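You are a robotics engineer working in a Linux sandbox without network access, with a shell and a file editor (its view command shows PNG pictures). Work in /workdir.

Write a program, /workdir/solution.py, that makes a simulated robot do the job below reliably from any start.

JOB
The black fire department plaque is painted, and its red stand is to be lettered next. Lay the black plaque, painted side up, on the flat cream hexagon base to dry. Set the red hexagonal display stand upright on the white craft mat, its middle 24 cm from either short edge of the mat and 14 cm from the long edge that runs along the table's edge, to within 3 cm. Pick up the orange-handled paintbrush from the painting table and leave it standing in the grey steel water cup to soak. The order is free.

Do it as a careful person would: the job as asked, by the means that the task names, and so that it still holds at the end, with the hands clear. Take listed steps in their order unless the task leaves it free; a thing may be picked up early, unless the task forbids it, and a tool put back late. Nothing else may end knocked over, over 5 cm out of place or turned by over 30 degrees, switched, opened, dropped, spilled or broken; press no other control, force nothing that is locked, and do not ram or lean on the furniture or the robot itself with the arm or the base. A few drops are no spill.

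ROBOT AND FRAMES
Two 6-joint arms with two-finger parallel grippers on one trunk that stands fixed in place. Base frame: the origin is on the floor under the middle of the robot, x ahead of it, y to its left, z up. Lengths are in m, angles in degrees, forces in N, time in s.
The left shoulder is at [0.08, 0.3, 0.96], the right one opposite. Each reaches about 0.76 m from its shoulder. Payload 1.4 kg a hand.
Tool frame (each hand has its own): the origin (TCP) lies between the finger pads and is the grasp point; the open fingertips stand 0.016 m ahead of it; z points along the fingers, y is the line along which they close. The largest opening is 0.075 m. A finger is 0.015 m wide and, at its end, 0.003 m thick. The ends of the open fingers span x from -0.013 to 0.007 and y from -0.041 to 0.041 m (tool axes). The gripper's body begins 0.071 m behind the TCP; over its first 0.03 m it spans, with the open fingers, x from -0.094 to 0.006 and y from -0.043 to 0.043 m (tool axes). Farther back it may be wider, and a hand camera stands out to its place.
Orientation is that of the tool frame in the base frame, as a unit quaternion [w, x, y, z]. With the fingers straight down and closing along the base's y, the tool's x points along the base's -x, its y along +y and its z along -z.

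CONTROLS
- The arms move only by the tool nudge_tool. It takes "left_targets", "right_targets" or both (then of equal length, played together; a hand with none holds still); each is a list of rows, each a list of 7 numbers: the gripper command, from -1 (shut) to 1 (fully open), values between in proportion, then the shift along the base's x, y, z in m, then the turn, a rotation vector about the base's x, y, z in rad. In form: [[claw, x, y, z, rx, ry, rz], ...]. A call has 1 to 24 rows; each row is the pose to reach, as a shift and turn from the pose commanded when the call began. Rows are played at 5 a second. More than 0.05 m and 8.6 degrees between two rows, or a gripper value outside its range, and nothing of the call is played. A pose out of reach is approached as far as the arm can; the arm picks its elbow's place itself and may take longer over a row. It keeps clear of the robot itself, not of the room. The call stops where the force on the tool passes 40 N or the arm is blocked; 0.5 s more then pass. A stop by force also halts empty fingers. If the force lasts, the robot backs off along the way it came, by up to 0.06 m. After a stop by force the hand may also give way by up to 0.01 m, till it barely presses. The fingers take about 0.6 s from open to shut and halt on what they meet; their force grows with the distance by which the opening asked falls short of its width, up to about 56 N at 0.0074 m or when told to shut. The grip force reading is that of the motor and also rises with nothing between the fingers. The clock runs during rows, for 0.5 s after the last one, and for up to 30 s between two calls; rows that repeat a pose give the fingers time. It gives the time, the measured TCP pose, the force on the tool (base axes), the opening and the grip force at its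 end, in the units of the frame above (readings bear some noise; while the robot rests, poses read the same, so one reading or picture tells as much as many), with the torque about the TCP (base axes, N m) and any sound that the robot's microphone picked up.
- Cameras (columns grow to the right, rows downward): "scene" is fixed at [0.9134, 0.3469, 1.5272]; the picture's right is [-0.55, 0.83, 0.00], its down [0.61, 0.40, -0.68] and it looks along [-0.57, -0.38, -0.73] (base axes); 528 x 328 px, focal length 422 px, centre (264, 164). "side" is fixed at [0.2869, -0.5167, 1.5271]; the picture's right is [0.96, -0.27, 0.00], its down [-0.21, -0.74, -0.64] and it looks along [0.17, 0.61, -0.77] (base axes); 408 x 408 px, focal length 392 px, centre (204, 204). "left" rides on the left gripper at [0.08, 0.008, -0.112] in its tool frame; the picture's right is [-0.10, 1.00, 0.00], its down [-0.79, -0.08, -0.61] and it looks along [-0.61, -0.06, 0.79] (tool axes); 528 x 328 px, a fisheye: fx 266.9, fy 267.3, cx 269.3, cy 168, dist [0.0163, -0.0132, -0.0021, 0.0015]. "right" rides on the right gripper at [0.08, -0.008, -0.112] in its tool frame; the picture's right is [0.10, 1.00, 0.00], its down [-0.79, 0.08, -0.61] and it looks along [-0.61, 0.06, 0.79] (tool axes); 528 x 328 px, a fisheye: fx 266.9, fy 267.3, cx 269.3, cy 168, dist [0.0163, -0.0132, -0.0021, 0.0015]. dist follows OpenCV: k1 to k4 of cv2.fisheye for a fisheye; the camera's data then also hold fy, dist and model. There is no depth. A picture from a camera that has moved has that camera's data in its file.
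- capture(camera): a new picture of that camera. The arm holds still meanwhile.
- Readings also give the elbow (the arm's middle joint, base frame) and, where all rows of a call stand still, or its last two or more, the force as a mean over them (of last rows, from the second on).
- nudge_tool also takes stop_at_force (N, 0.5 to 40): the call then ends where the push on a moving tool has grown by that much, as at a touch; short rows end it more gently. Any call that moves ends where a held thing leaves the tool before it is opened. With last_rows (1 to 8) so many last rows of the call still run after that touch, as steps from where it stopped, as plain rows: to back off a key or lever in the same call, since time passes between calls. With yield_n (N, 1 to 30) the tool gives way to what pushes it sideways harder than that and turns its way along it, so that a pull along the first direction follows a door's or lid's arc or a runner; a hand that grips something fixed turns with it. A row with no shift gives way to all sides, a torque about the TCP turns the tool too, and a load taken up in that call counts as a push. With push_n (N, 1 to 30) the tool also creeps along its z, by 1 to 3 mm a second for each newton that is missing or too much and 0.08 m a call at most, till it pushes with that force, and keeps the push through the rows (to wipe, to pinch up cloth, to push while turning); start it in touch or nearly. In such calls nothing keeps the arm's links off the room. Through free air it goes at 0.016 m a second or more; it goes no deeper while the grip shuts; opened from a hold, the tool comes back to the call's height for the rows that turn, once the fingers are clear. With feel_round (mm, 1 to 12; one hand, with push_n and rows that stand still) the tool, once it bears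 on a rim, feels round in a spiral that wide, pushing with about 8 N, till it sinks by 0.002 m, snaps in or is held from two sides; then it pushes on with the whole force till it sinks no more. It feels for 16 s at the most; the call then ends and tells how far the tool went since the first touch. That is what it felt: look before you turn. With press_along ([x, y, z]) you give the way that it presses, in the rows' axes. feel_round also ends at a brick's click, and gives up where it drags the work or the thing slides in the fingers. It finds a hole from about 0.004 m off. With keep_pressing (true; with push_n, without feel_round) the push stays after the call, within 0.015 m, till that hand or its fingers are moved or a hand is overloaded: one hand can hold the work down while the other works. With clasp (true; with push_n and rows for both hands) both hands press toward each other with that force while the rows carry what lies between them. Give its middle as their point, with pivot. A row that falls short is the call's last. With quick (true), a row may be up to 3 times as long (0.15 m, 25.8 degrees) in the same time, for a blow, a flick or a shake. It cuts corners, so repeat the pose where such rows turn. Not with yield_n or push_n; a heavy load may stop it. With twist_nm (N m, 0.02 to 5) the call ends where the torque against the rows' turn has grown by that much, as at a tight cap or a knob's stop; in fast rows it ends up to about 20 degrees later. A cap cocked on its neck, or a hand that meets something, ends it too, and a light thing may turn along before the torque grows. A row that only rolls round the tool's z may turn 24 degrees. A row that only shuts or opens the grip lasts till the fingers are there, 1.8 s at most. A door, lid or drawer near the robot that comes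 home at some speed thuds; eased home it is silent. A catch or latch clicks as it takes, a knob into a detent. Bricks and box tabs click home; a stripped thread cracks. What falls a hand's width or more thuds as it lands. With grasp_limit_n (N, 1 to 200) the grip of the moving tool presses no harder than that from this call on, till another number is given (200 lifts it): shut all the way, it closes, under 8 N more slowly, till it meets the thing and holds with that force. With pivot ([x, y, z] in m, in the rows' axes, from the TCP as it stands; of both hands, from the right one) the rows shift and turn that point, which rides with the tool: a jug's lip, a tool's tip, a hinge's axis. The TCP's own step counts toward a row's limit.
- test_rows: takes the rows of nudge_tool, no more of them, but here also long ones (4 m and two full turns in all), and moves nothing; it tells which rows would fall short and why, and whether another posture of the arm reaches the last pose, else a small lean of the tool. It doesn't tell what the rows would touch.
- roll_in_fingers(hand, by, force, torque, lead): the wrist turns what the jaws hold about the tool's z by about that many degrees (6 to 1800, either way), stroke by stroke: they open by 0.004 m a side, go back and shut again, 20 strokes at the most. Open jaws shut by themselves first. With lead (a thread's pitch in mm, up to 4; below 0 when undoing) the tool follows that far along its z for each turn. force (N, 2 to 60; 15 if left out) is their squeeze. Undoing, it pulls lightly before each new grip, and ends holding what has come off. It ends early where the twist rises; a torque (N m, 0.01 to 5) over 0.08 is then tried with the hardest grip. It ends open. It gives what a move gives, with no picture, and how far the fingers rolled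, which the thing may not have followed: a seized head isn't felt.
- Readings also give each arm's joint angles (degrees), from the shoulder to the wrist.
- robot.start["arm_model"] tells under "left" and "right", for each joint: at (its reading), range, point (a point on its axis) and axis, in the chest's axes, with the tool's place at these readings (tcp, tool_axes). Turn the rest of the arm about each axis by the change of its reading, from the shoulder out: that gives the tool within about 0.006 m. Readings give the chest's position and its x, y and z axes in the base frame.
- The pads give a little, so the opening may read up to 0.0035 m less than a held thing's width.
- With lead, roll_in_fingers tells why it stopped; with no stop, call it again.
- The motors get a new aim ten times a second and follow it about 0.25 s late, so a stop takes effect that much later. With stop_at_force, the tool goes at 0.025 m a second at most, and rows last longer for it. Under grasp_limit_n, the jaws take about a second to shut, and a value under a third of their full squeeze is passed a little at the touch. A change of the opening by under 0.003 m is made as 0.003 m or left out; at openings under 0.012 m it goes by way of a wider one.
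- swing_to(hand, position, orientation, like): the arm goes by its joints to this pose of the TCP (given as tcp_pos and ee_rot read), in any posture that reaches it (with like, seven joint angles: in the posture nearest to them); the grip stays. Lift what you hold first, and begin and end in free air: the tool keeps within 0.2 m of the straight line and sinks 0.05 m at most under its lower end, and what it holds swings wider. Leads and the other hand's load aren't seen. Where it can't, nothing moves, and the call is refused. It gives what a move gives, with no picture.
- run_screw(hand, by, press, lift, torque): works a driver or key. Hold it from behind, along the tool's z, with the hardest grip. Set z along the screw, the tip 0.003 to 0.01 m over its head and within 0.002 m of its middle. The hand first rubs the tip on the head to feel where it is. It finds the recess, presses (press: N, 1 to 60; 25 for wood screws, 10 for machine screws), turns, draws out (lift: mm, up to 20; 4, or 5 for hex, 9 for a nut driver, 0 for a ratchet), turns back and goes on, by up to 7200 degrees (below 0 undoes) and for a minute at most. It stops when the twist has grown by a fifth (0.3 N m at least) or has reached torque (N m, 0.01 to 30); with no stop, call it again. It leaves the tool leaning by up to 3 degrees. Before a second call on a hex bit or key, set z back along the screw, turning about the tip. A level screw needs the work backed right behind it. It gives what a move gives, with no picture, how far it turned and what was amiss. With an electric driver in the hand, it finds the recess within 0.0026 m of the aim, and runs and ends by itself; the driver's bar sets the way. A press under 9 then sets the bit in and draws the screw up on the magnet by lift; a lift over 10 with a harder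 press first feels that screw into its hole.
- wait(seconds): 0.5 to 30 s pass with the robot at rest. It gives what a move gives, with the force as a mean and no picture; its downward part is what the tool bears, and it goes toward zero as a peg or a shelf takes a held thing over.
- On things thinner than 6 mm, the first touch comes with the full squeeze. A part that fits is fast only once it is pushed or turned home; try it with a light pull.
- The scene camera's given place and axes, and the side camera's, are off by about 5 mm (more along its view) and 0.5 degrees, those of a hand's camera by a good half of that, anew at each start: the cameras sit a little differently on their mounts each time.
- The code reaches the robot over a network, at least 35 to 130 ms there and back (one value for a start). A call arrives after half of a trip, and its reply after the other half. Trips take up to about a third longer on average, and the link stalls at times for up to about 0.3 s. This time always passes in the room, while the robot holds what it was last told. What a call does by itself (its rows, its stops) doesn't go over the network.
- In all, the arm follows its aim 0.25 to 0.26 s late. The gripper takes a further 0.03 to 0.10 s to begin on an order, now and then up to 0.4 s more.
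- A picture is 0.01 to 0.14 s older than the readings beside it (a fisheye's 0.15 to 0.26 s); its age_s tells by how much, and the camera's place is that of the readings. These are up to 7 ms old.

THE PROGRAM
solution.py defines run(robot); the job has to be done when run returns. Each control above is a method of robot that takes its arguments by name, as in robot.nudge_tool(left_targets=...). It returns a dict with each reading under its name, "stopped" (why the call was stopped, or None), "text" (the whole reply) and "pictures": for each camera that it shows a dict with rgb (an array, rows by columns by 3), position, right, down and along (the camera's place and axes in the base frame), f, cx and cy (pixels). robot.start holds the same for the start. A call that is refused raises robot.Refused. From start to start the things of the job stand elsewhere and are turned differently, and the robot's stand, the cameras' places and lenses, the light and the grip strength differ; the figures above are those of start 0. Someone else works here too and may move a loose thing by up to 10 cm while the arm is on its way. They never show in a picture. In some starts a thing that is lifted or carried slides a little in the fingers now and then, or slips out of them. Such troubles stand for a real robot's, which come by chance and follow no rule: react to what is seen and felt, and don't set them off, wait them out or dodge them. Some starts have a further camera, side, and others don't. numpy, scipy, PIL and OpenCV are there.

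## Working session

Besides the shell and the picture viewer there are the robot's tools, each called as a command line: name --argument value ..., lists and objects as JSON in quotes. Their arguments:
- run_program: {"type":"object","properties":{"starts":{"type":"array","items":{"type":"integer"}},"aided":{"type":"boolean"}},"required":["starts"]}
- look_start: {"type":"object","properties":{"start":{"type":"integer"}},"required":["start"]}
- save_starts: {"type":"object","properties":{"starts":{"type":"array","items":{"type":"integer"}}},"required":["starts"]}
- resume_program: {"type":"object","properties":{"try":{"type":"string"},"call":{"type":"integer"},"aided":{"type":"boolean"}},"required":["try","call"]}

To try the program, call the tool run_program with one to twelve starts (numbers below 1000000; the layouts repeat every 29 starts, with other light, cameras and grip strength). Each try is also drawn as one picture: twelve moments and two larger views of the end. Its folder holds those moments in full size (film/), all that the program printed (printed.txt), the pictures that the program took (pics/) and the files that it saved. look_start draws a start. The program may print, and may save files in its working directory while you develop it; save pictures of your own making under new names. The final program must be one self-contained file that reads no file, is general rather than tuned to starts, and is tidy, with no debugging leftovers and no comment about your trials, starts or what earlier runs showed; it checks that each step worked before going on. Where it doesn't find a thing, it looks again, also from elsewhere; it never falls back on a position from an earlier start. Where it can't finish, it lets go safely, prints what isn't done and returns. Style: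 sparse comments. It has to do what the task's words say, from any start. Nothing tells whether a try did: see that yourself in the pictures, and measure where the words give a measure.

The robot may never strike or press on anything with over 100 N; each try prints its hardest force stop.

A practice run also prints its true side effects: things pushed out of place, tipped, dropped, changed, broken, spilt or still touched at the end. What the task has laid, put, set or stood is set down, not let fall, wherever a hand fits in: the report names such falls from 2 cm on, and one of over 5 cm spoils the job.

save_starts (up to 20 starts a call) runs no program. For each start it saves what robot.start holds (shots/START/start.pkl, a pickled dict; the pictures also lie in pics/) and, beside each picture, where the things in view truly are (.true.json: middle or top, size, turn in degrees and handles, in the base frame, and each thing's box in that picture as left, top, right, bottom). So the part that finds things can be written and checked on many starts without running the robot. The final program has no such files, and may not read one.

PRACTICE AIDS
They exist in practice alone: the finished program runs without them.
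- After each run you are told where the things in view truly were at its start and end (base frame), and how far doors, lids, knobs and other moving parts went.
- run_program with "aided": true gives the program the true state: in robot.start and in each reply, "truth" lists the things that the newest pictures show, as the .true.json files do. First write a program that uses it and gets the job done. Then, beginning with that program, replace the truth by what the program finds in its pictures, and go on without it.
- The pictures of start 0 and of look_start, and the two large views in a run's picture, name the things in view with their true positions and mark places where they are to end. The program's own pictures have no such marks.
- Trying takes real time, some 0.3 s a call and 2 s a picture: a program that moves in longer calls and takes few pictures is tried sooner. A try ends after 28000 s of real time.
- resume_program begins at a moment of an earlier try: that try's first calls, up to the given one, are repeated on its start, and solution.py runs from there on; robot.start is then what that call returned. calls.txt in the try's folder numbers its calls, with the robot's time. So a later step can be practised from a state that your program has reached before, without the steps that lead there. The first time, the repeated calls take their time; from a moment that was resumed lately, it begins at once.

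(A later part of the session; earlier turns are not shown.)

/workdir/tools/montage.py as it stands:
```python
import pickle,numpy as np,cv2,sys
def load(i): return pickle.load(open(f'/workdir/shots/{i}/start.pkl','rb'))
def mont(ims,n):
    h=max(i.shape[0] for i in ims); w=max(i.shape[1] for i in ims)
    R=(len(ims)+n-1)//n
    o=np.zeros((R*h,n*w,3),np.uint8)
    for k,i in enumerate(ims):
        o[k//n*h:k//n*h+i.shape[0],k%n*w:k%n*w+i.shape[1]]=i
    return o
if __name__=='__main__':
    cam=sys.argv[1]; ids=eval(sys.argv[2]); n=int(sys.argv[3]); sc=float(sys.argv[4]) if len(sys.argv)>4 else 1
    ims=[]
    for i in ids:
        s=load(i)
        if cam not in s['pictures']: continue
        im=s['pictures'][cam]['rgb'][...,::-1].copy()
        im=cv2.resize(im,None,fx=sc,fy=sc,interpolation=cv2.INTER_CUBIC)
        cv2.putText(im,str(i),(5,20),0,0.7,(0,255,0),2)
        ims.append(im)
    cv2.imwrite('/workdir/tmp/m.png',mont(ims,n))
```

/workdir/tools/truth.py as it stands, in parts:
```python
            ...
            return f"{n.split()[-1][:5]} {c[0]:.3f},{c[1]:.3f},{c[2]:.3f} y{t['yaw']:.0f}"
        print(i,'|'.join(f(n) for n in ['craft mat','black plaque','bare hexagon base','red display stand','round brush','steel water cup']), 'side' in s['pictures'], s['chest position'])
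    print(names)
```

View /workdir/tmp/m1.png

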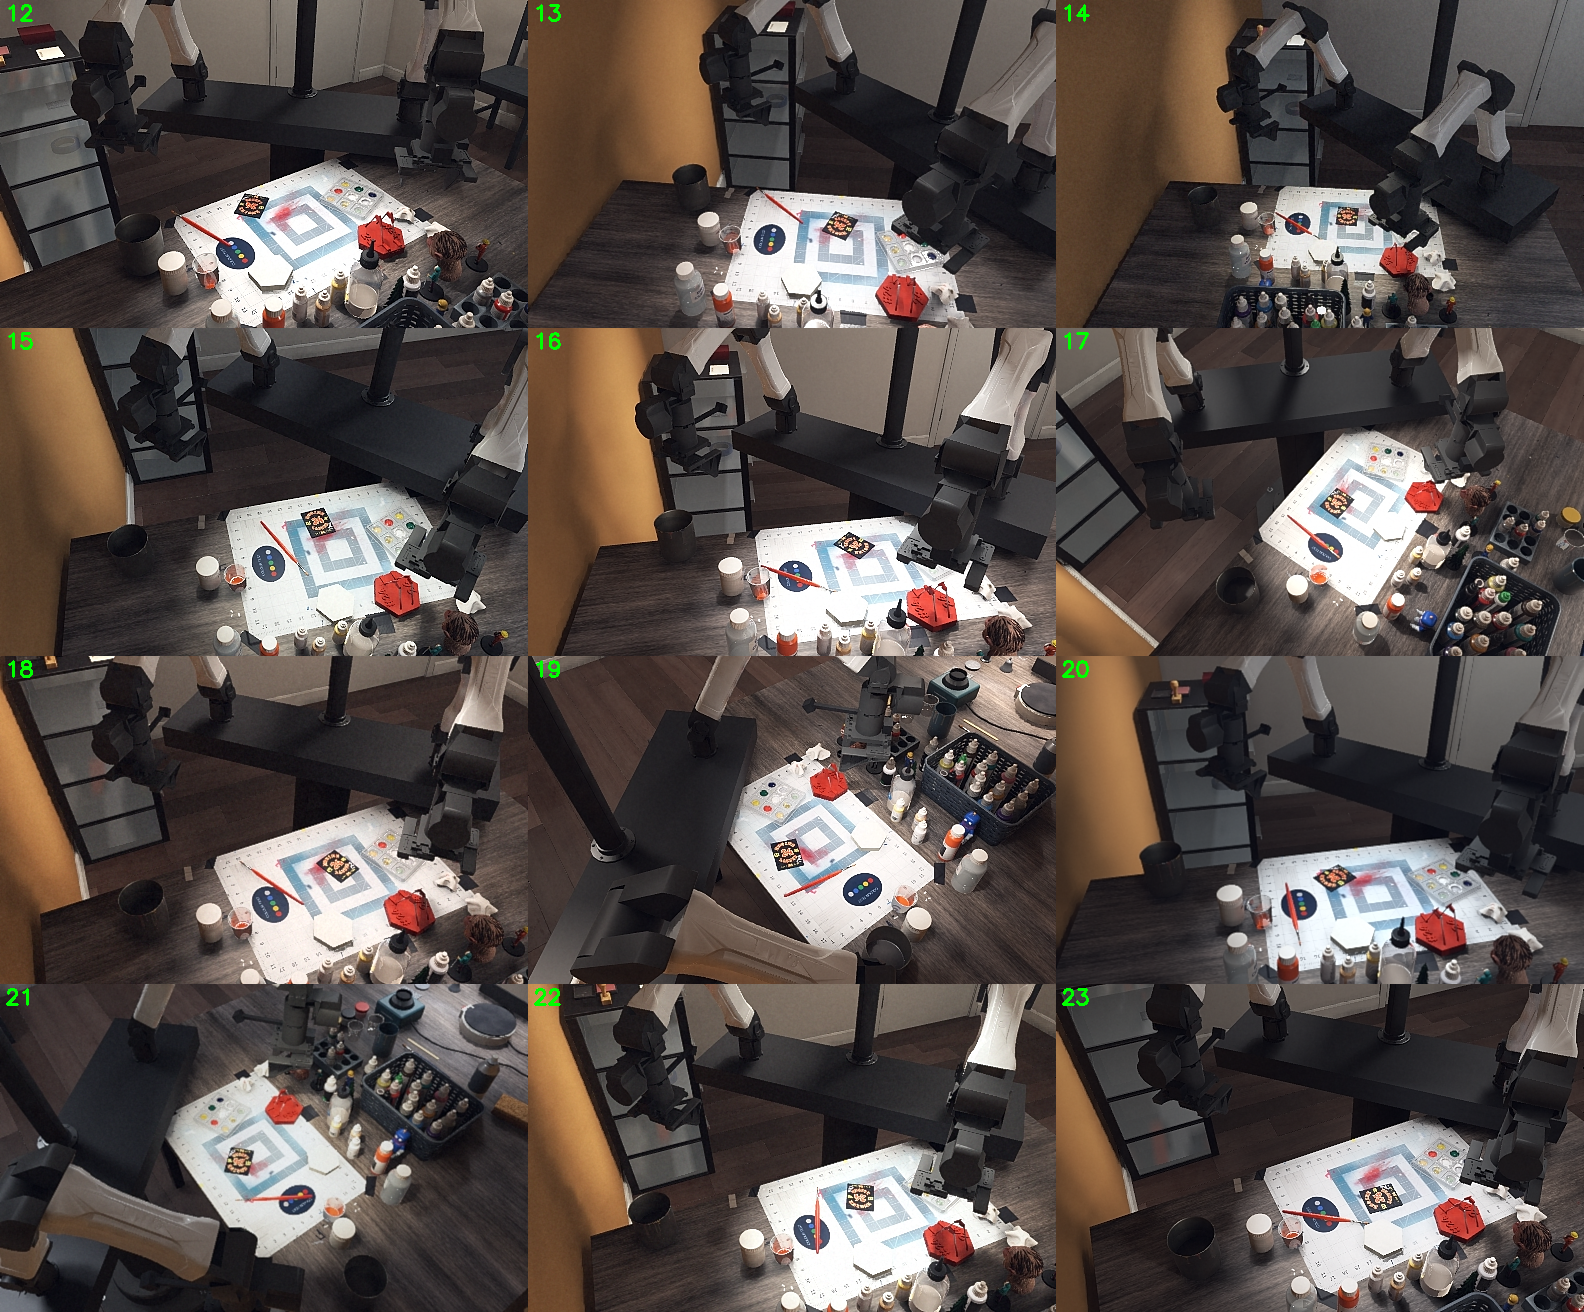

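View /workdir/tmp/m.png

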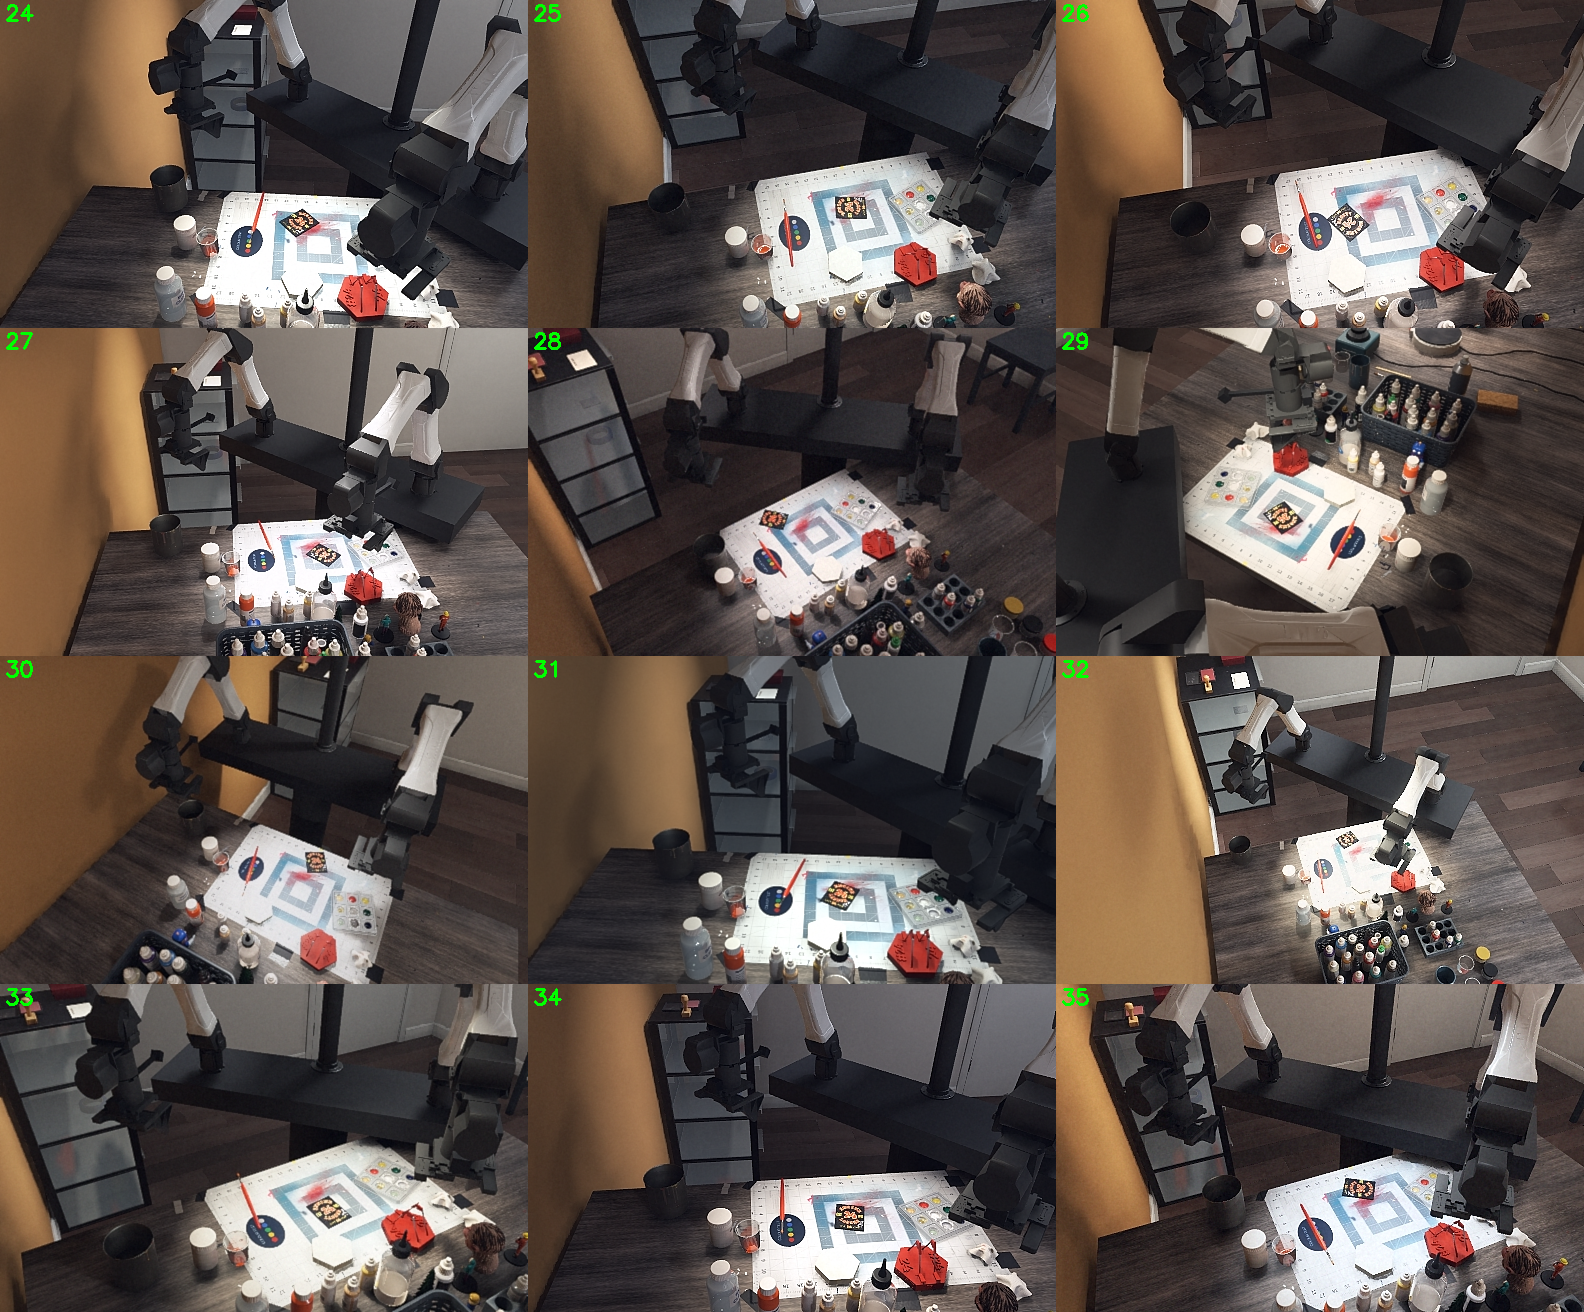

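```bash
cd /workdir && python3 tools/montage.py left "[0,1,3,5,11,19]" 2 1.8 && cp tmp/m.png tmp/m1.png && python3 - <<'E'
import sys; sys.path.insert(0,'tools')
from montage import *
import json
ims=[]
for i in range(0,29):
    s=load(i)
    for cam in ['scene','side']:
        T={t['name']:t for t in json.load(open(f'shots/{i}/pics/000_{cam}.true.json'))['things']}
        t=T.get('red display stand')
        if not t or 'box' not in t: continue
        l,tp,r,b=t['box']; cx=(l+r)//2; cy=(tp+b)//2
        im=cv2.getRectSubPix(s['pictures'][cam]['rgb'],(64,64),(cx,cy))[...,::-1]
        im=cv2.resize(im,None,fx=3,fy=3,interpolation=cv2.INTER_CUBIC)
        cv2.putText(im,f"{i} {t['yaw']}",(5,15),0,0.5,(0,255,0),1)
        ims.append(im)
cv2.imwrite('tmp/m.png',mont(ims[:48],8))
E
```

```text
(no output)
```

View /workdir/tmp/m1.png

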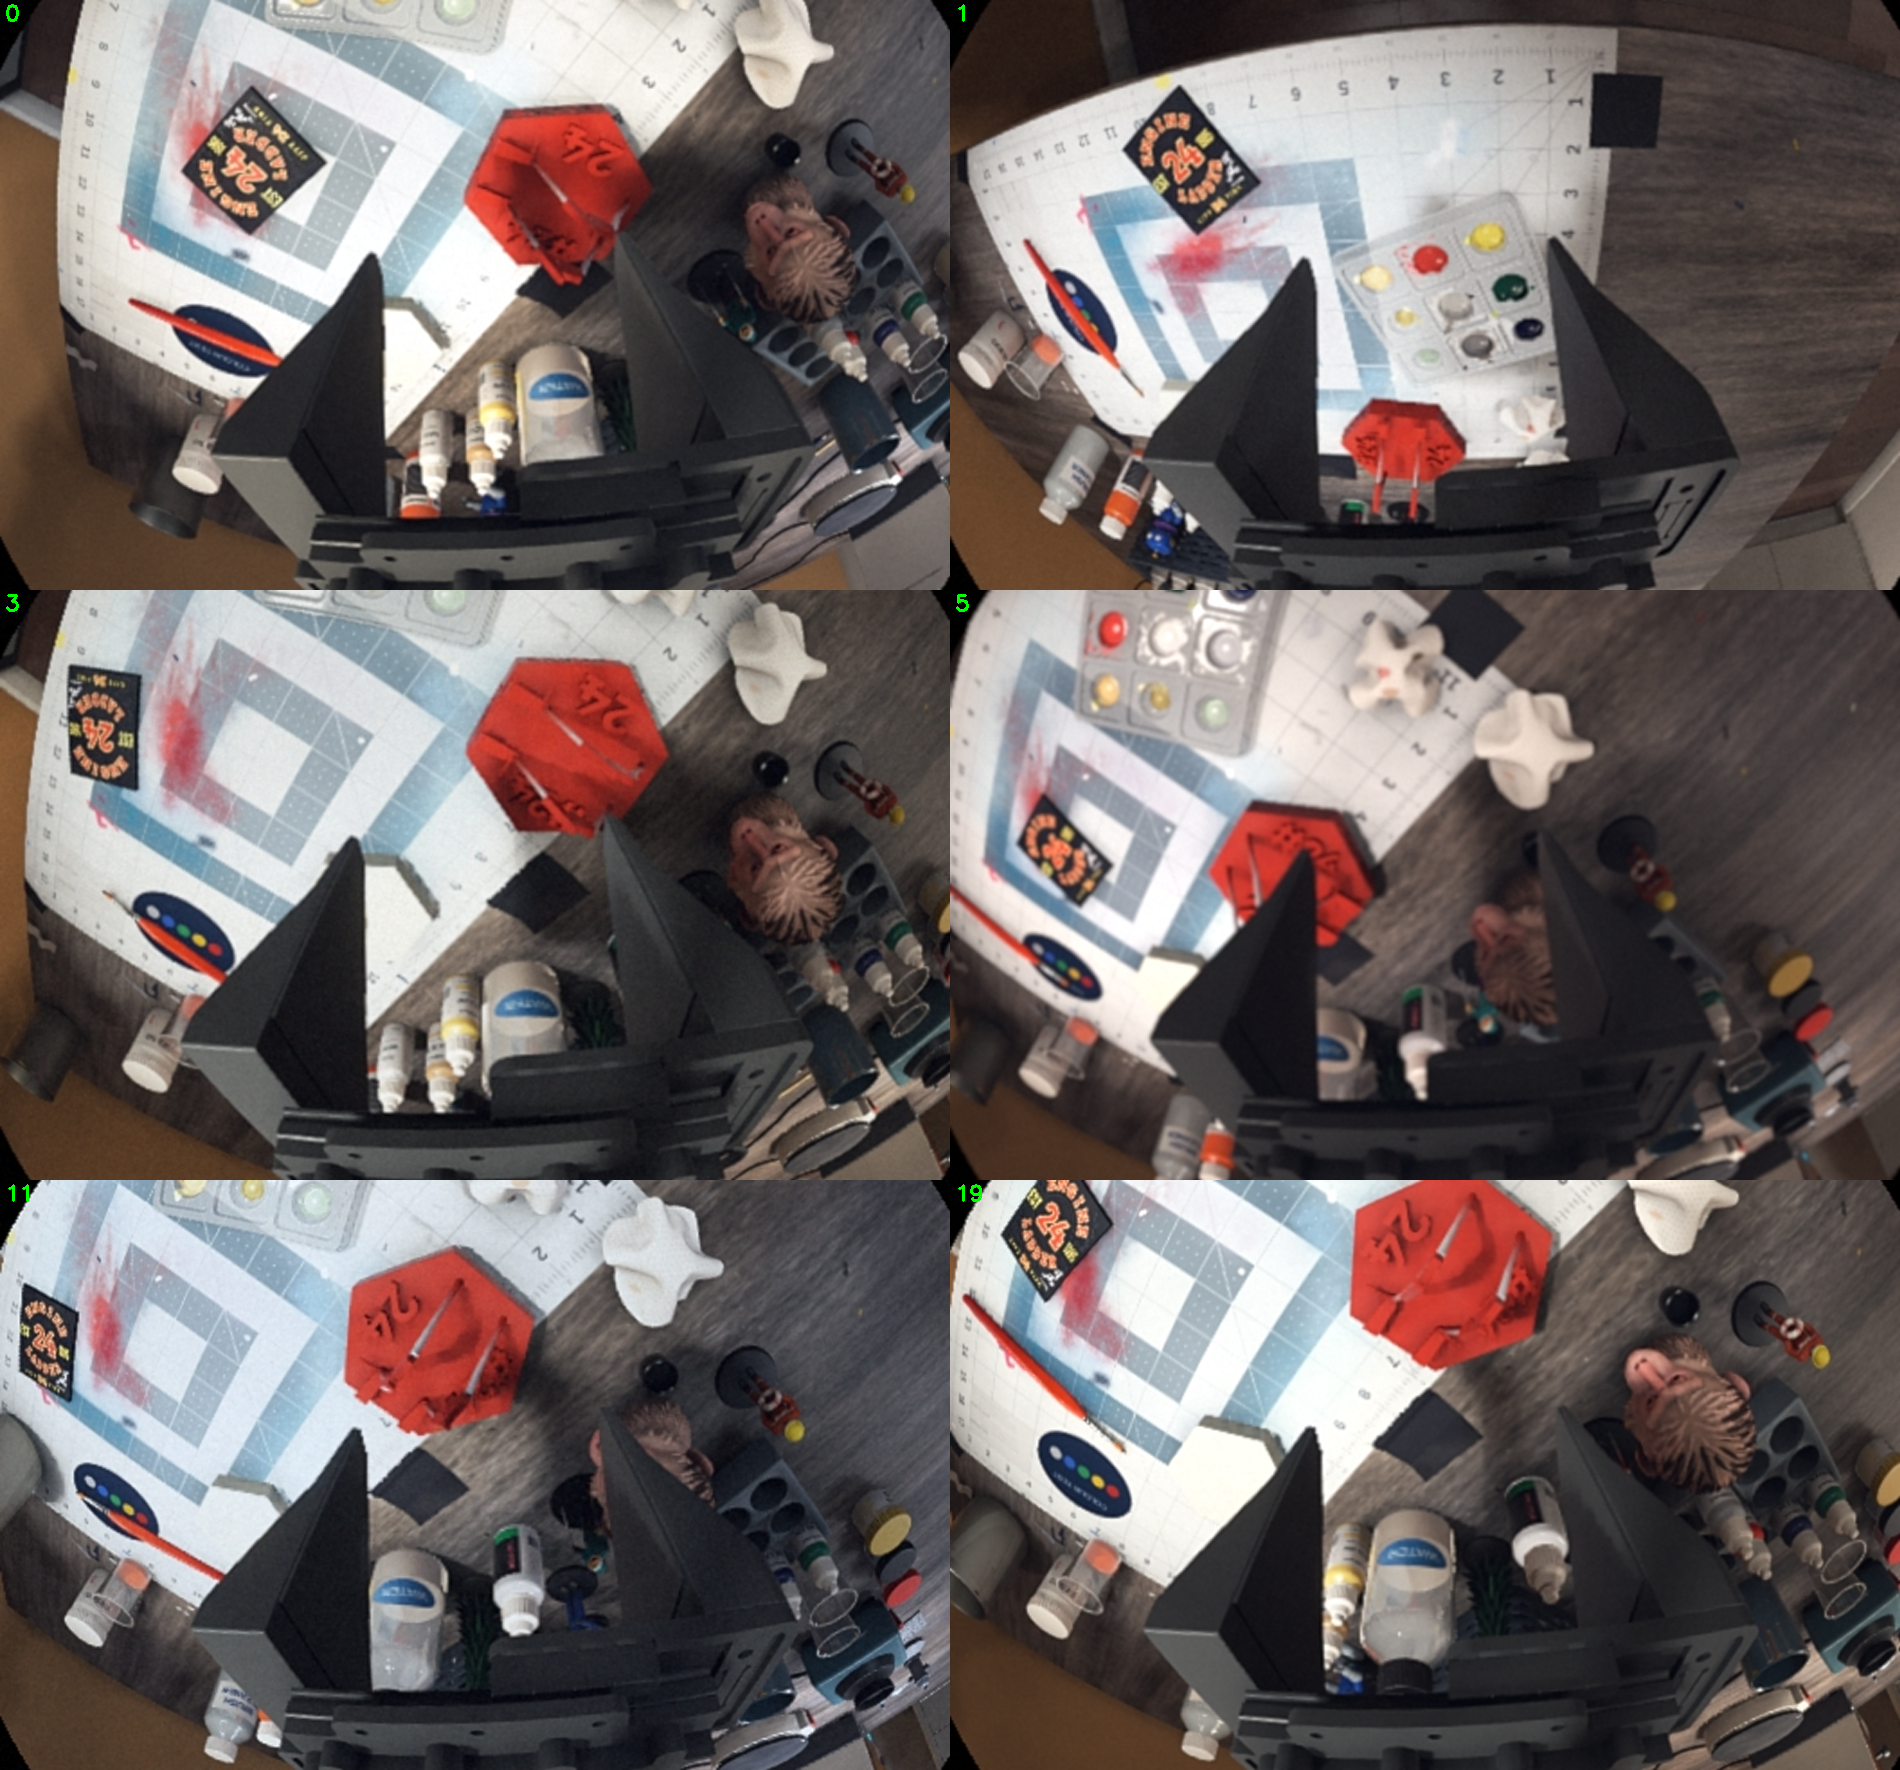

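View /workdir/tmp/m.png

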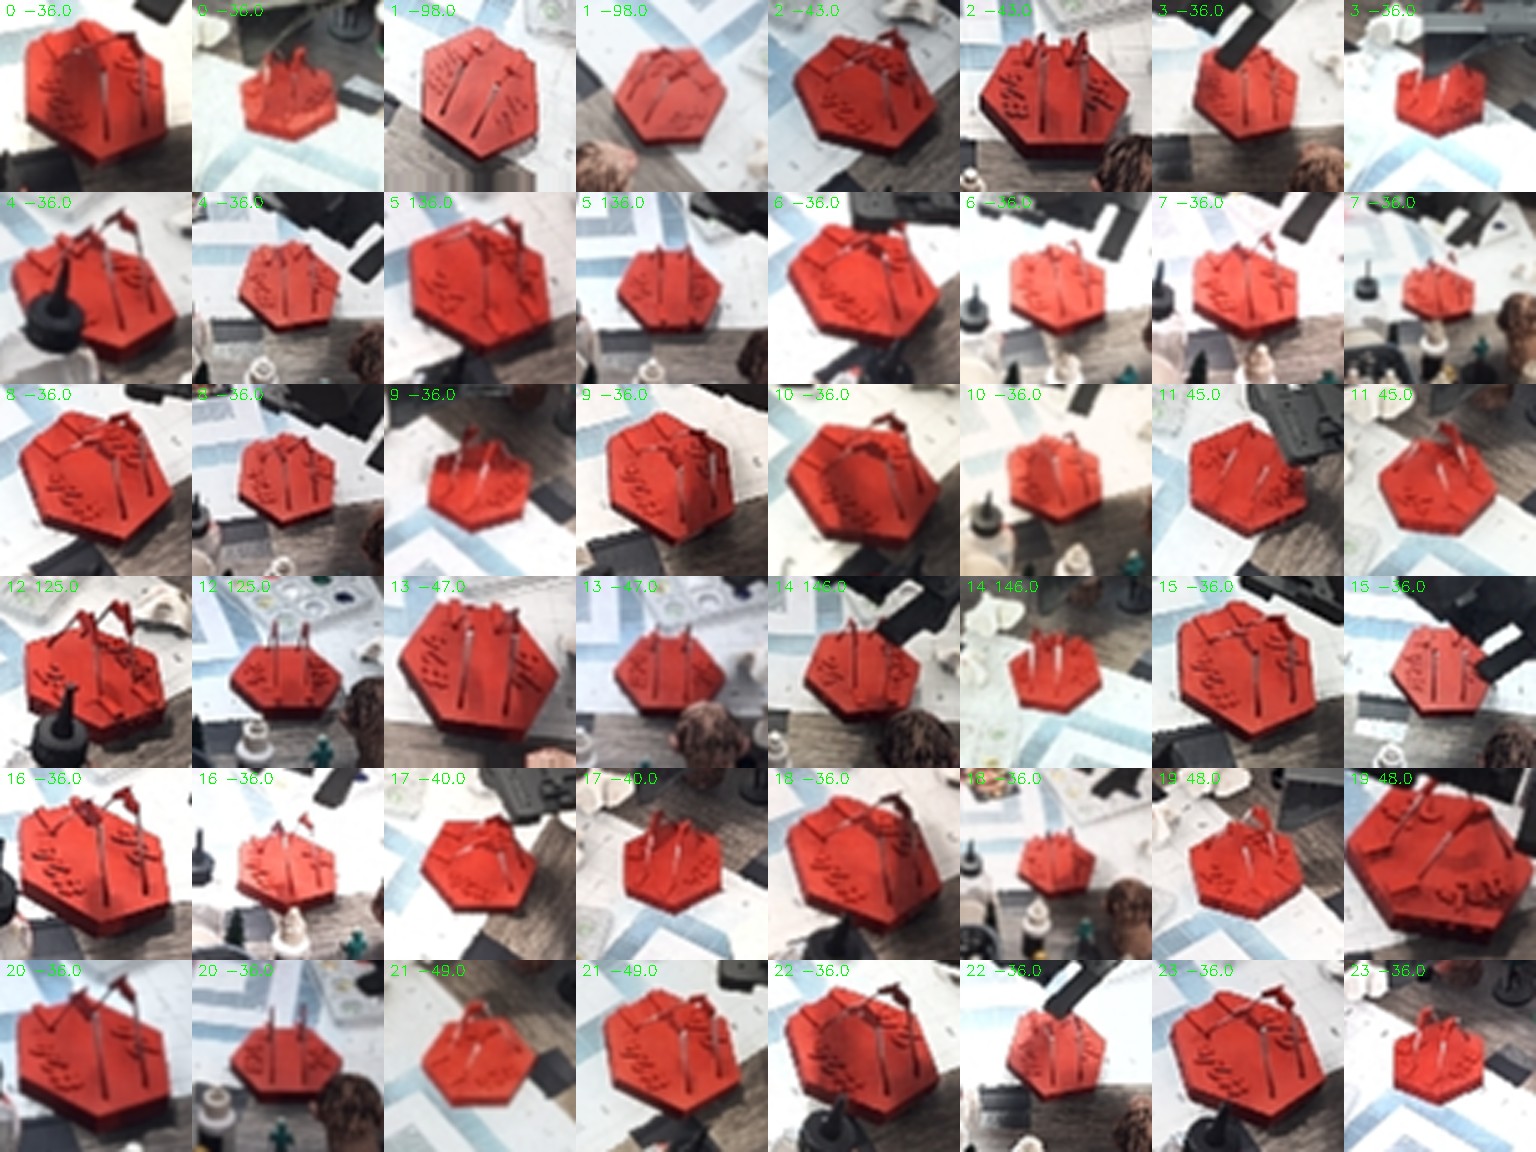

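```bash
mkdir -p /workdir/src && cd /workdir && cat > src/kin.py <<'E'
import numpy as np
import cv2
from scipy.spatial.transform import Rotation

UP = np.array([0.0, 0.0, 1.0])


def unit(v):
    v = np.asarray(v, float)
    return v / np.linalg.norm(v)


def rot(vector):
    return cv2.Rodrigues(np.asarray(vector, float))[0]


def rotvec(R):
    return Rotation.from_matrix(R).as_rotvec()


def pose(R, p):
    T = np.eye(4)
    T[:3, :3], T[:3, 3] = R, p
    return T


def inv(T):
    return pose(T[:3, :3].T, -T[:3, :3].T @ T[:3, 3])


def apply(T, points):
    return np.asarray(points, float) @ T[:3, :3].T + T[:3, 3]


def wrap(a, period=2 * np.pi):
    return (a + period / 2) % period - period / 2


def downward(heading, lean=0.0):
    """Tool axes with the fingers down, the camera facing `heading` and the fingers leaning that way."""
    return rot(UP * heading) @ rot([0, -lean, 0]) @ np.diag([-1.0, 1.0, -1.0])


class Chain:
    """Forward and closed-form inverse kinematics of one arm, from the robot's own model."""

    def __init__(self, model, chest):
        used = [i for i, a in enumerate(model["axis"]) if np.linalg.norm(a) > 0.5]
        self.used = used
        self.q0 = np.radians(np.array(model["at"])[used])
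        self.limits = np.radians(np.array(model["range"])[used])
        self.axes = np.array([unit(model["axis"][i]) for i in used])
        self.points = np.array(model["point"])[used] + chest
        R = Rotation.from_matrix(np.array(model["tool_axes"]).T).as_matrix()
        self.home = pose(R, np.array(model["tcp"]) + chest)
        P, A = self.points, self.axes
        wrist = P[5] + A[5] * np.dot(P[4] - P[5], A[5])
        self.wrist_in_tool = apply(inv(self.home), wrist)
        self.ahead = unit(np.cross(A[1], UP))
        flat = lambda v: complex(v @ self.ahead, v[2])
        self.shoulder = flat(P[1] - P[0])
        self.links = [flat(P[2] - P[1]), flat(P[3] - P[2]), flat(wrist - P[3])]
        self.bend_axis = flat(A[4])

    def frames(self, q):
        T, out = np.eye(4), []
        for a, p, d in zip(self.axes, self.points, q - self.q0):
            R = rot(a * d)
            T = T @ pose(R, p - R @ p)
            out.append(T)
        return out

    def forward(self, q):
        return self.frames(q)[-1] @ self.home

    def inverse(self, T):
        """Joint angles (elbow up) for the tool pose T, or None where it is too far."""
        A = self.axes
        w = apply(T, self.wrist_in_tool) - self.points[0]
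        swing = wrap(np.arctan2(w[1], w[0]) - np.arctan2(self.ahead[1], self.ahead[0]))
        back = rot(-UP * swing)
        turn = back @ T[:3, :3] @ self.home[:3, :3].T
        roll_axis, w = turn @ A[5], back @ w
        normal = np.cross(A[1], roll_axis)
        if np.linalg.norm(normal) < 0.03:
            return None
        normal = normal * np.sign(np.dot(np.cross(A[1], A[5]), A[4]))
        pitch = np.angle(complex(normal @ self.ahead, normal[2]) / self.bend_axis)
        upper, fore, last = self.links
        goal = complex(w @ self.ahead, w[2]) - self.shoulder - last * np.exp(1j * pitch)
        c = (abs(goal) ** 2 + abs(upper) ** 2 - abs(fore) ** 2) / (2 * abs(goal) * abs(upper))
        if abs(c) > 1:
            return None
        elbow = abs(upper) * np.exp(1j * (np.angle(goal) + np.arccos(c)))
        a, b = np.angle(elbow / upper), np.angle((goal - elbow) / fore)
        rest = rot(A[1] * pitch) @ turn
        v = rest @ A[5]
        bend = np.arctan2(np.cross(A[5], v) @ A[4], A[5] @ v)
        roll = rotvec(rot(-A[4] * bend) @ rest) @ A[5]
        q = self.q0 + np.array([swing * A[0][2], -a, a - b, b - pitch, bend, roll])
        middle = self.limits.mean(1)
        return middle + wrap(q - middle)

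    def slack(self, T):
        """Least distance (rad) of any joint from its limit, or from a stretched elbow, at pose T."""
        q = self.inverse(T)
        if q is None:
            return -1.0
        straight = self.q0[2] + np.angle(self.links[1] / self.links[0])
        return min((q - self.limits[:, 0]).min(), (self.limits[:, 1] - q).min(), q[2] - straight - 0.2)
E
cat > tmp/t.py <<'E'
import sys; sys.path[:0]=['src','tools']
from kin import *
from montage import load
s=load(0)
for h in ['left','right']:
    c=Chain(s['arm_model'][h],np.array(s['chest position']))
    print(c.wrist_in_tool,c.shoulder,c.links,[abs(l) for l in c.links], np.degrees(c.q0[2] + np.angle(c.links[1] / c.links[0])))
    rng=np.random.default_rng(0)
    for k in range(6):
        q=c.q0+rng.uniform(-1,1,6)*np.radians([40,30,40,25,50,100])
        T=c.forward(q); q2=c.inverse(T)
        print(np.degrees(q2-q).round(2), np.abs(c.forward(q2)-T)[:3,3].max().round(4))
c=Chain(s['arm_model']['left'],np.array(s['chest position']))
for z in [0.778,0.85,0.9,0.95,1.0,1.05]:
  for lean in [-30,-15,0,15,30,45,60,90]:
    rs=[r for r in np.arange(0.1,0.8,0.005) if c.slack(pose(downward(0,np.radians(lean)),[0.06+r,0.3,z]))>0.05]
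    print(z,lean,(round(min(rs),3),round(max(rs),3)) if rs else None,end=' | ')
  print()
E
python3 tmp/t.py
```

```text
[-4.40242145e-02 -3.02292941e-05 -1.66366033e-01] (0.02000023789903533+0.04090000000000005j) [(0.11690270504540495+0.2366999999999999j), (0.24400400034780328-0.06409999999999982j), (-0.0010191119111119776-0.07395996610068578j)] [0.26399456897241824, 0.2522830992867552, 0.07396698705978201] 13.755043058258527
[ 0. -0.  0. -0.  0. -0.] 0.0
[ 0.  0. -0.  0. -0.  0.] 0.0
[ 0. -0. -0.  0.  0.  0.] 0.0
[ 0. -0.  0. -0.  0.  0.] 0.0
[ 0. -0. -0.  0. -0.  0.] 0.0
[ 0. -0.  0. -0.  0.  0.] 0.0
[-4.40828717e-02  1.93974818e-05 -1.66322012e-01] (0.020000239998920002+0.04090000000000005j) [(0.1185026669711916+0.2359j), (0.24200404396641254-0.07099999999999995j), (0.0002256055686894212-0.07398382290339467j)] [0.2639918409331719, 0.252204197617917, 0.07398416688233699] 13.761517086548722
[-0.    0.   -0.    0.01 -0.    0.  ] 0.0
[-0.  0. -0.  0.  0. -0.] 0.0
[-0.  0. -0.  0. -0. -0.] 0.0
[-0.    0.   -0.    0.01 -0.   -0.  ] 0.0
[-0.01  0.   -0.    0.    0.   -0.  ] 0.0
[-0.    0.   -0.    0.01 -0.   -0.  ] 0.0
0.778 -30 (np.float64(0.1), np.float64(0.34)) | 0.778 -15 (np.float64(0.1), np.float64(0.42)) | 0.778 0 (np.float64(0.1), np.float64(0.48)) | 0.778 15 (np.float64(0.12), np.float64(0.545)) | 0.778 30 (np.float64(0.19), np.float64(0.61)) | 0.778 45 (np.float64(0.255), np.float64(0.67)) | 0.778 60 (np.float64(0.305), np.float64(0.715)) | 0.778 90 (np.float64(0.585), np.float64(0.75)) | 
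0.85 -30 (np.float64(0.1), np.float64(0.3)) | 0.85 -15 (np.float64(0.1), np.float64(0.39)) | 0.85 0 (np.float64(0.1), np.float64(0.47)) | 0.85 15 (np.float64(0.1), np.float64(0.53)) | 0.85 30 (np.float64(0.1), np.float64(0.595)) | 0.85 45 (np.float64(0.195), np.float64(0.66)) | 0.85 60 (np.float64(0.295), np.float64(0.715)) | 0.85 90 (np.float64(0.545), np.float64(0.765)) | 
0.9 -30 (np.float64(0.1), np.float64(0.245)) | 0.9 -15 (np.float64(0.1), np.float64(0.35)) | 0.9 0 (np.float64(0.1), np.float64(0.445)) | 0.9 15 (np.float64(0.1), np.float64(0.515)) | 0.9 30 (np.float64(0.1), np.float64(0.585)) | 0.9 45 (np.float64(0.12), np.float64(0.65)) | 0.9 60 (np.float64(0.185), np.float64(0.705)) | 0.9 90 (np.float64(0.485), np.float64(0.77)) | 
0.95 -30 None | 0.95 -15 (np.float64(0.1), np.float64(0.28)) | 0.95 0 (np.float64(0.1), np.float64(0.405)) | 0.95 15 (np.float64(0.1), np.float64(0.495)) | 0.95 30 (np.float64(0.1), np.float64(0.56)) | 0.95 45 (np.float64(0.1), np.float64(0.63)) | 0.95 60 (np.float64(0.165), np.float64(0.695)) | 0.95 90 (np.float64(0.355), np.float64(0.77)) | 
1.0 -30 None | 1.0 -15 None | 1.0 0 (np.float64(0.12), np.float64(0.33)) | 1.0 15 (np.float64(0.1), np.float64(0.46)) | 1.0 30 (np.float64(0.1), np.float64(0.535)) | 1.0 45 (np.float64(0.1), np.float64(0.61)) | 1.0 60 (np.float64(0.125), np.float64(0.675)) | 1.0 90 (np.float64(0.31), np.float64(0.765)) | 
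1.05 -30 None | 1.05 -15 None | 1.05 0 None | 1.05 15 (np.float64(0.145), np.float64(0.395)) | 1.05 30 (np.float64(0.1), np.float64(0.5)) | 1.05 45 (np.float64(0.1), np.float64(0.58)) | 1.05 60 (np.float64(0.125), np.float64(0.65)) | 1.05 90 (np.float64(0.225), np.float64(0.75)) | 
```

```bash
cd /workdir && cat > src/explore1.py <<'E'

import pickle
LOG=[]
class Arm:
    def __init__(s,robot,side):
        s.robot,s.side=robot,side
        s.chain=Chain(robot.start['arm_model'][side],np.array(robot.start['chest position']))
        s.read(robot.start); s.cmd=s.T.copy(); s.claw=1.0
    def read(s,r):
        w,x,y,z=r[s.side+'_ee_rot']
        s.T=pose(Rotation.from_quat([x,y,z,w]).as_matrix(),r[s.side+'_tcp_pos']); s.r=r
    def goto(s,T,**kw):
        q0=s.chain.inverse(s.cmd); q1=s.chain.inverse(T)
        assert s.chain.slack(T)>0,(T,q1)
        for n in range(1,80):
            P=[s.chain.forward(q0+(q1-q0)*k/n) for k in range(n+1)]
            if all(np.linalg.norm(a[:3,3]-b[:3,3])<0.03 and np.linalg.norm(rotvec(a[:3,:3]@b[:3,:3].T))<0.12 for a,b in zip(P,P[1:])): break
        P=P[1:]+[P[-1]]
        for i in range(0,len(P),24):
            rows=[[s.claw,*map(float,p[:3,3]-s.cmd[:3,3]),*map(float,rotvec(p[:3,:3]@s.cmd[:3,:3].T))] for p in P[i:i+24]]
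            r=s.robot.nudge_tool(**{s.side+'_targets':rows},**kw); s.cmd=P[i:i+24][-1]; s.read(r)
        print('goto',T[:3,3].round(3),'err',((s.T[:3,3]-T[:3,3])*1000).round(1),np.degrees(rotvec(s.T[:3,:3]@T[:3,:3].T)).round(1),r['stopped'],r[s.side+'_contact_force'],list(r.get('pictures',{})))
        return r
    def shot(s,cam=None):
        r=s.robot.capture(camera=cam or s.side); LOG.append(r); return r
def run(robot):
    L,R=Arm(robot,'left'),Arm(robot,'right')
    LOG.append(robot.start)
    d=np.radians
    def view(A,p,h,l):
        r=A.goto(pose(downward(d(h),d(l)),p)); c=A.shot(); return r,c
    r,c=view(L,[0.38,0.28,0.95],-10,0)
    print(r['text']); print(r.keys()); print(c['text']); print(c.keys())
    for p,h,l in [([0.36,0.16,0.96],-30,0),([0.30,0.12,0.94],-45,-10),([0.40,0.05,0.93],-45,0),([0.33,0.1,0.98],0,0),([0.35,0.15,0.98],45,0),([0.42,0.16,0.87],10,0),([0.44,0.08,0.85],-20,0),
                  ([0.37,0.16,0.83],-65,0),([0.37,0.16,0.83],25,0),([0.36,0.25,0.86],50,0),([0.38,0.28,0.86],54,30),([0.39,0.29,0.88],54,0),([0.42,0.32,0.87],54,0),([0.40,0.35,0.88],-36,0),([0.38,0.365,0.88],-36,35),([0.36,0.33,0.88],0,30),([0.36,0.33,0.97],0,0),([0.25,0.45,0.97],45,0)]:
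        view(L,p,h,l)
    L.shot('scene'); L.shot('side')
    for p,h,l in [([0.36,-0.2,0.96],20,0),([0.38,-0.05,0.95],45,0),([0.42,0.02,0.88],45,0),([0.47,0.04,0.84],51,15),([0.45,-0.1,0.93],0,10),([0.55,-0.12,0.93],10,25),([0.3,-0.3,0.95],0,0)]:
        view(R,p,h,l)
    L.shot('scene'); L.shot('side')
    pickle.dump(LOG,open('log.pkl','wb'))
E
cat src/kin.py src/explore1.py > solution.py
```

```text
(no output)
```

run_program --starts '[0]' --aided true

```text
start 0: the program crashed; ended at 43 s after 44 calls; force stops 0; side effects: none; picture: runs/003_start0/film.png
truly, at the start (base frame, m): black plaque middle [0.379, 0.163, 0.764], turned -155.0 degrees; bare hexagon base middle [0.523, 0.198, 0.769], turned -45.0 degrees; red display stand middle [0.43, 0.329, 0.799], turned -36.0 degrees; craft mat top [0.375, 0.163, 0.762], turned -45.0 degrees; round brush middle [0.502, 0.072, 0.766], turned 51.0 degrees; steel water cup middle [0.657, -0.101, 0.805], turned -142.0 degrees; crumpled paper towel middle [0.318, 0.397, 0.772], its own corners [[0.335, 0.375, 0.77], [0.342, 0.408, 0.769], [0.3, 0.417, 0.764], [0.295, 0.387, 0.769]], 57% lying open; paint palette middle [0.28, 0.28, 0.767], turned -24.0 degrees; nozzle cap middle [0.58, 0.309, 0.891], turned -100.0 degrees; bottle cap middle [0.551, 0.387, 0.831], turned -129.0 degrees; monkey bust middle [0.462, 0.45, 0.806], turned -45.0 degrees; bottle cap middle [0.576, 0.268, 0.824], turned -133.0 degrees; used paper towel middle [0.364, 0.461, 0.772], its own corners [[0.397, 0.453, 0.767], [0.369, 0.492, 0.773], [0.339, 0.479, 0.763], [0.353, 0.433, 0.766]], 71% lying open; water squeeze bottle middle [0.58, 0.309, 0.819], turned -100.0 degrees; thinner bottle middle [0.551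, 0.387, 0.794], turned -129.0 degrees; black bottle cap middle [0.427, 0.466, 0.766], turned -45.0 degrees
truly, at the end (base frame, m): black plaque middle [0.379, 0.163, 0.764], turned -155.0 degrees; bare hexagon base middle [0.523, 0.198, 0.769], turned -45.0 degrees; red display stand middle [0.43, 0.329, 0.799], turned -36.0 degrees; craft mat top [0.375, 0.163, 0.762], turned -45.0 degrees; round brush middle [0.502, 0.072, 0.766], turned 51.0 degrees; steel water cup middle [0.657, -0.101, 0.805], turned -142.0 degrees; crumpled paper towel middle [0.318, 0.397, 0.772], its own corners [[0.335, 0.375, 0.77], [0.342, 0.408, 0.769], [0.3, 0.417, 0.764], [0.295, 0.387, 0.769]], 57% lying open; used paper towel middle [0.364, 0.461, 0.772], its own corners [[0.397, 0.453, 0.767], [0.369, 0.492, 0.773], [0.339, 0.479, 0.763], [0.353, 0.433, 0.766]], 71% lying open; tape scrap middle [0.495, -0.131, 0.762], its own corners [[0.483, -0.149, 0.76], [0.516, -0.126, 0.762], [0.507, -0.113, 0.762], [0.474, -0.136, 0.76]], 100% lying open; pot lid middle [0.609, -0.019, 0.82], turned -135.0 degrees; monkey bust middle [0.462, 0.45, 0.806], turned -45.0 degrees; black bottle cap middle [0.427, 0.466, 0.766], turned -45.0 degrees; paint palette middle [0.28, 0.28, 0.767], turned -24.0 degrees; rescue worker figure middle [0.431, 0.525, 0.792], turned -45.0 degrees; rinse cup middle [0.586, 0.035, 0.786], turned 105.0 degrees; gesso pot middle [0.609, -0.019, 0.791], turned -135.0 degrees
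.96] err [-0.3 -1.1  2.9] [-0.1 -0.4 -0.3] None [-4.3, 1.1, -1.3] []
goto [0.3  0.12 0.94] err [ 1.8 -2.   4.4] [-1.  -0.8  0.2] None [0.2, -0.5, 1.5] []
goto [0.4  0.05 0.93] err [-1.2  1.5  0.8] [ 0.3 -0.2 -0. ] None [-5.4, 3.5, -2.3] []
goto [0.33 0.1  0.98] err [ 0.4 -0.8 -1.2] [ 0.3  0.3 -0.1] None [3.9, -2.3, 2.0] []
goto [0.35 0.15 0.98] err [ 0.2  0.1 -0.4] [ 0.1  0.4 -0.6] None [-2.0, 0.4, -1.4] []
goto [0.42 0.16 0.87] err [-2.8 -0.5  1.2] [0.1 0.1 0.1] None [-5.8, 2.0, 0.2] []
goto [0.44 0.08 0.85] err [ 0.1 -1.   4.4] [-0.2 -0.3  0.3] None [-4.9, 3.5, 0.4] []
goto [0.37 0.16 0.83] err [-1.4 -0.8 -0.8] [0.2 0.4 0.4] None [4.1, -2.0, -1.0] []
goto [0.37 0.16 0.83] err [-0.4 -1.  -2.5] [ 0.1  0.5 -0.6] None [3.0, -1.8, -0.8] []
goto [0.36 0.25 0.86] err [ 1.6  0.3 -1.5] [ 0.  -0.4 -0.5] None [3.7, 0.0, 0.4] []
goto [0.38 0.28 0.86] err [ 1.   0.  -0.1] [-0.1  0.7 -0.2] None [3.8, -0.1, -0.3] []
goto [0.39 0.29 0.88] err [-1.   0.5  0.8] [ 0.5 -0.3  0.3] None [-3.7, -0.3, -0.2] []
goto [0.42 0.32 0.87] err [-0.8 -0.4 -0.7] [ 0.5 -0.3  0.2] None [-5.4, -1.8, -0.7] []
goto [0.4  0.35 0.88] err [ 1.4  1.9 -2.9] [-0.   0.4  0.6] None [2.9, 1.1, -0.2] []
goto [0.38  0.365 0.88 ] err [ 1.1 -0.8 -1.5] [0.2 0.5 0.1] None [4.8, 2.8, 1.6] []
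goto [0.36 0.33 0.88] err [ 1.2 -0.7  0. ] [-0.2  0.2 -0.1] None [5.7, 1.3, 0.5] []
goto [0.36 0.33 0.97] err [-2.8 -0.3  0.2] [-0.1 -0.3  0.1] None [-3.5, 0.1, -1.8] []
goto [0.25 0.45 0.97] err [ 4.6  1.9 -1.6] [-0.2  0.4 -0.2] None [2.6, 3.0, 0.8] []
goto [ 0.36 -0.2   0.96] err [-2.4 -0.3 -5.9] [0.1 0.8 0. ] None [-1.5, -1.2, -2.2] []
goto [ 0.38 -0.05  0.95] err [-2.2  0.8  2.2] [ 0.5 -0.4 -0.2] None [-4.4, -3.7, -0.8] []
Traceback (most recent call last):
  File "solution.py", line 149, in run
    view(R,p,h,l)
    ~~~~^^^^^^^^^
  File "solution.py", line 141, in view
    r=A.goto(pose(downward(d(h),d(l)),p)); c=A.shot(); return r,c
  File "solution.py", line 124, in goto
    assert s.chain.slack(T)>0,(T,q1)
           ^^^^^^^^^^^^^^^^^^
AssertionError: (array([[-0.70710678, -0.70710678,  0.        ,  0.42      ],
       [-0.70710678,  0.70710678,  0.        ,  0.02      ],
       [ 0.        ,  0.        , -1.        ,  0.88      ],
       [ 0.        ,  0.        ,  0.        ,  1.        ]]), None)
```

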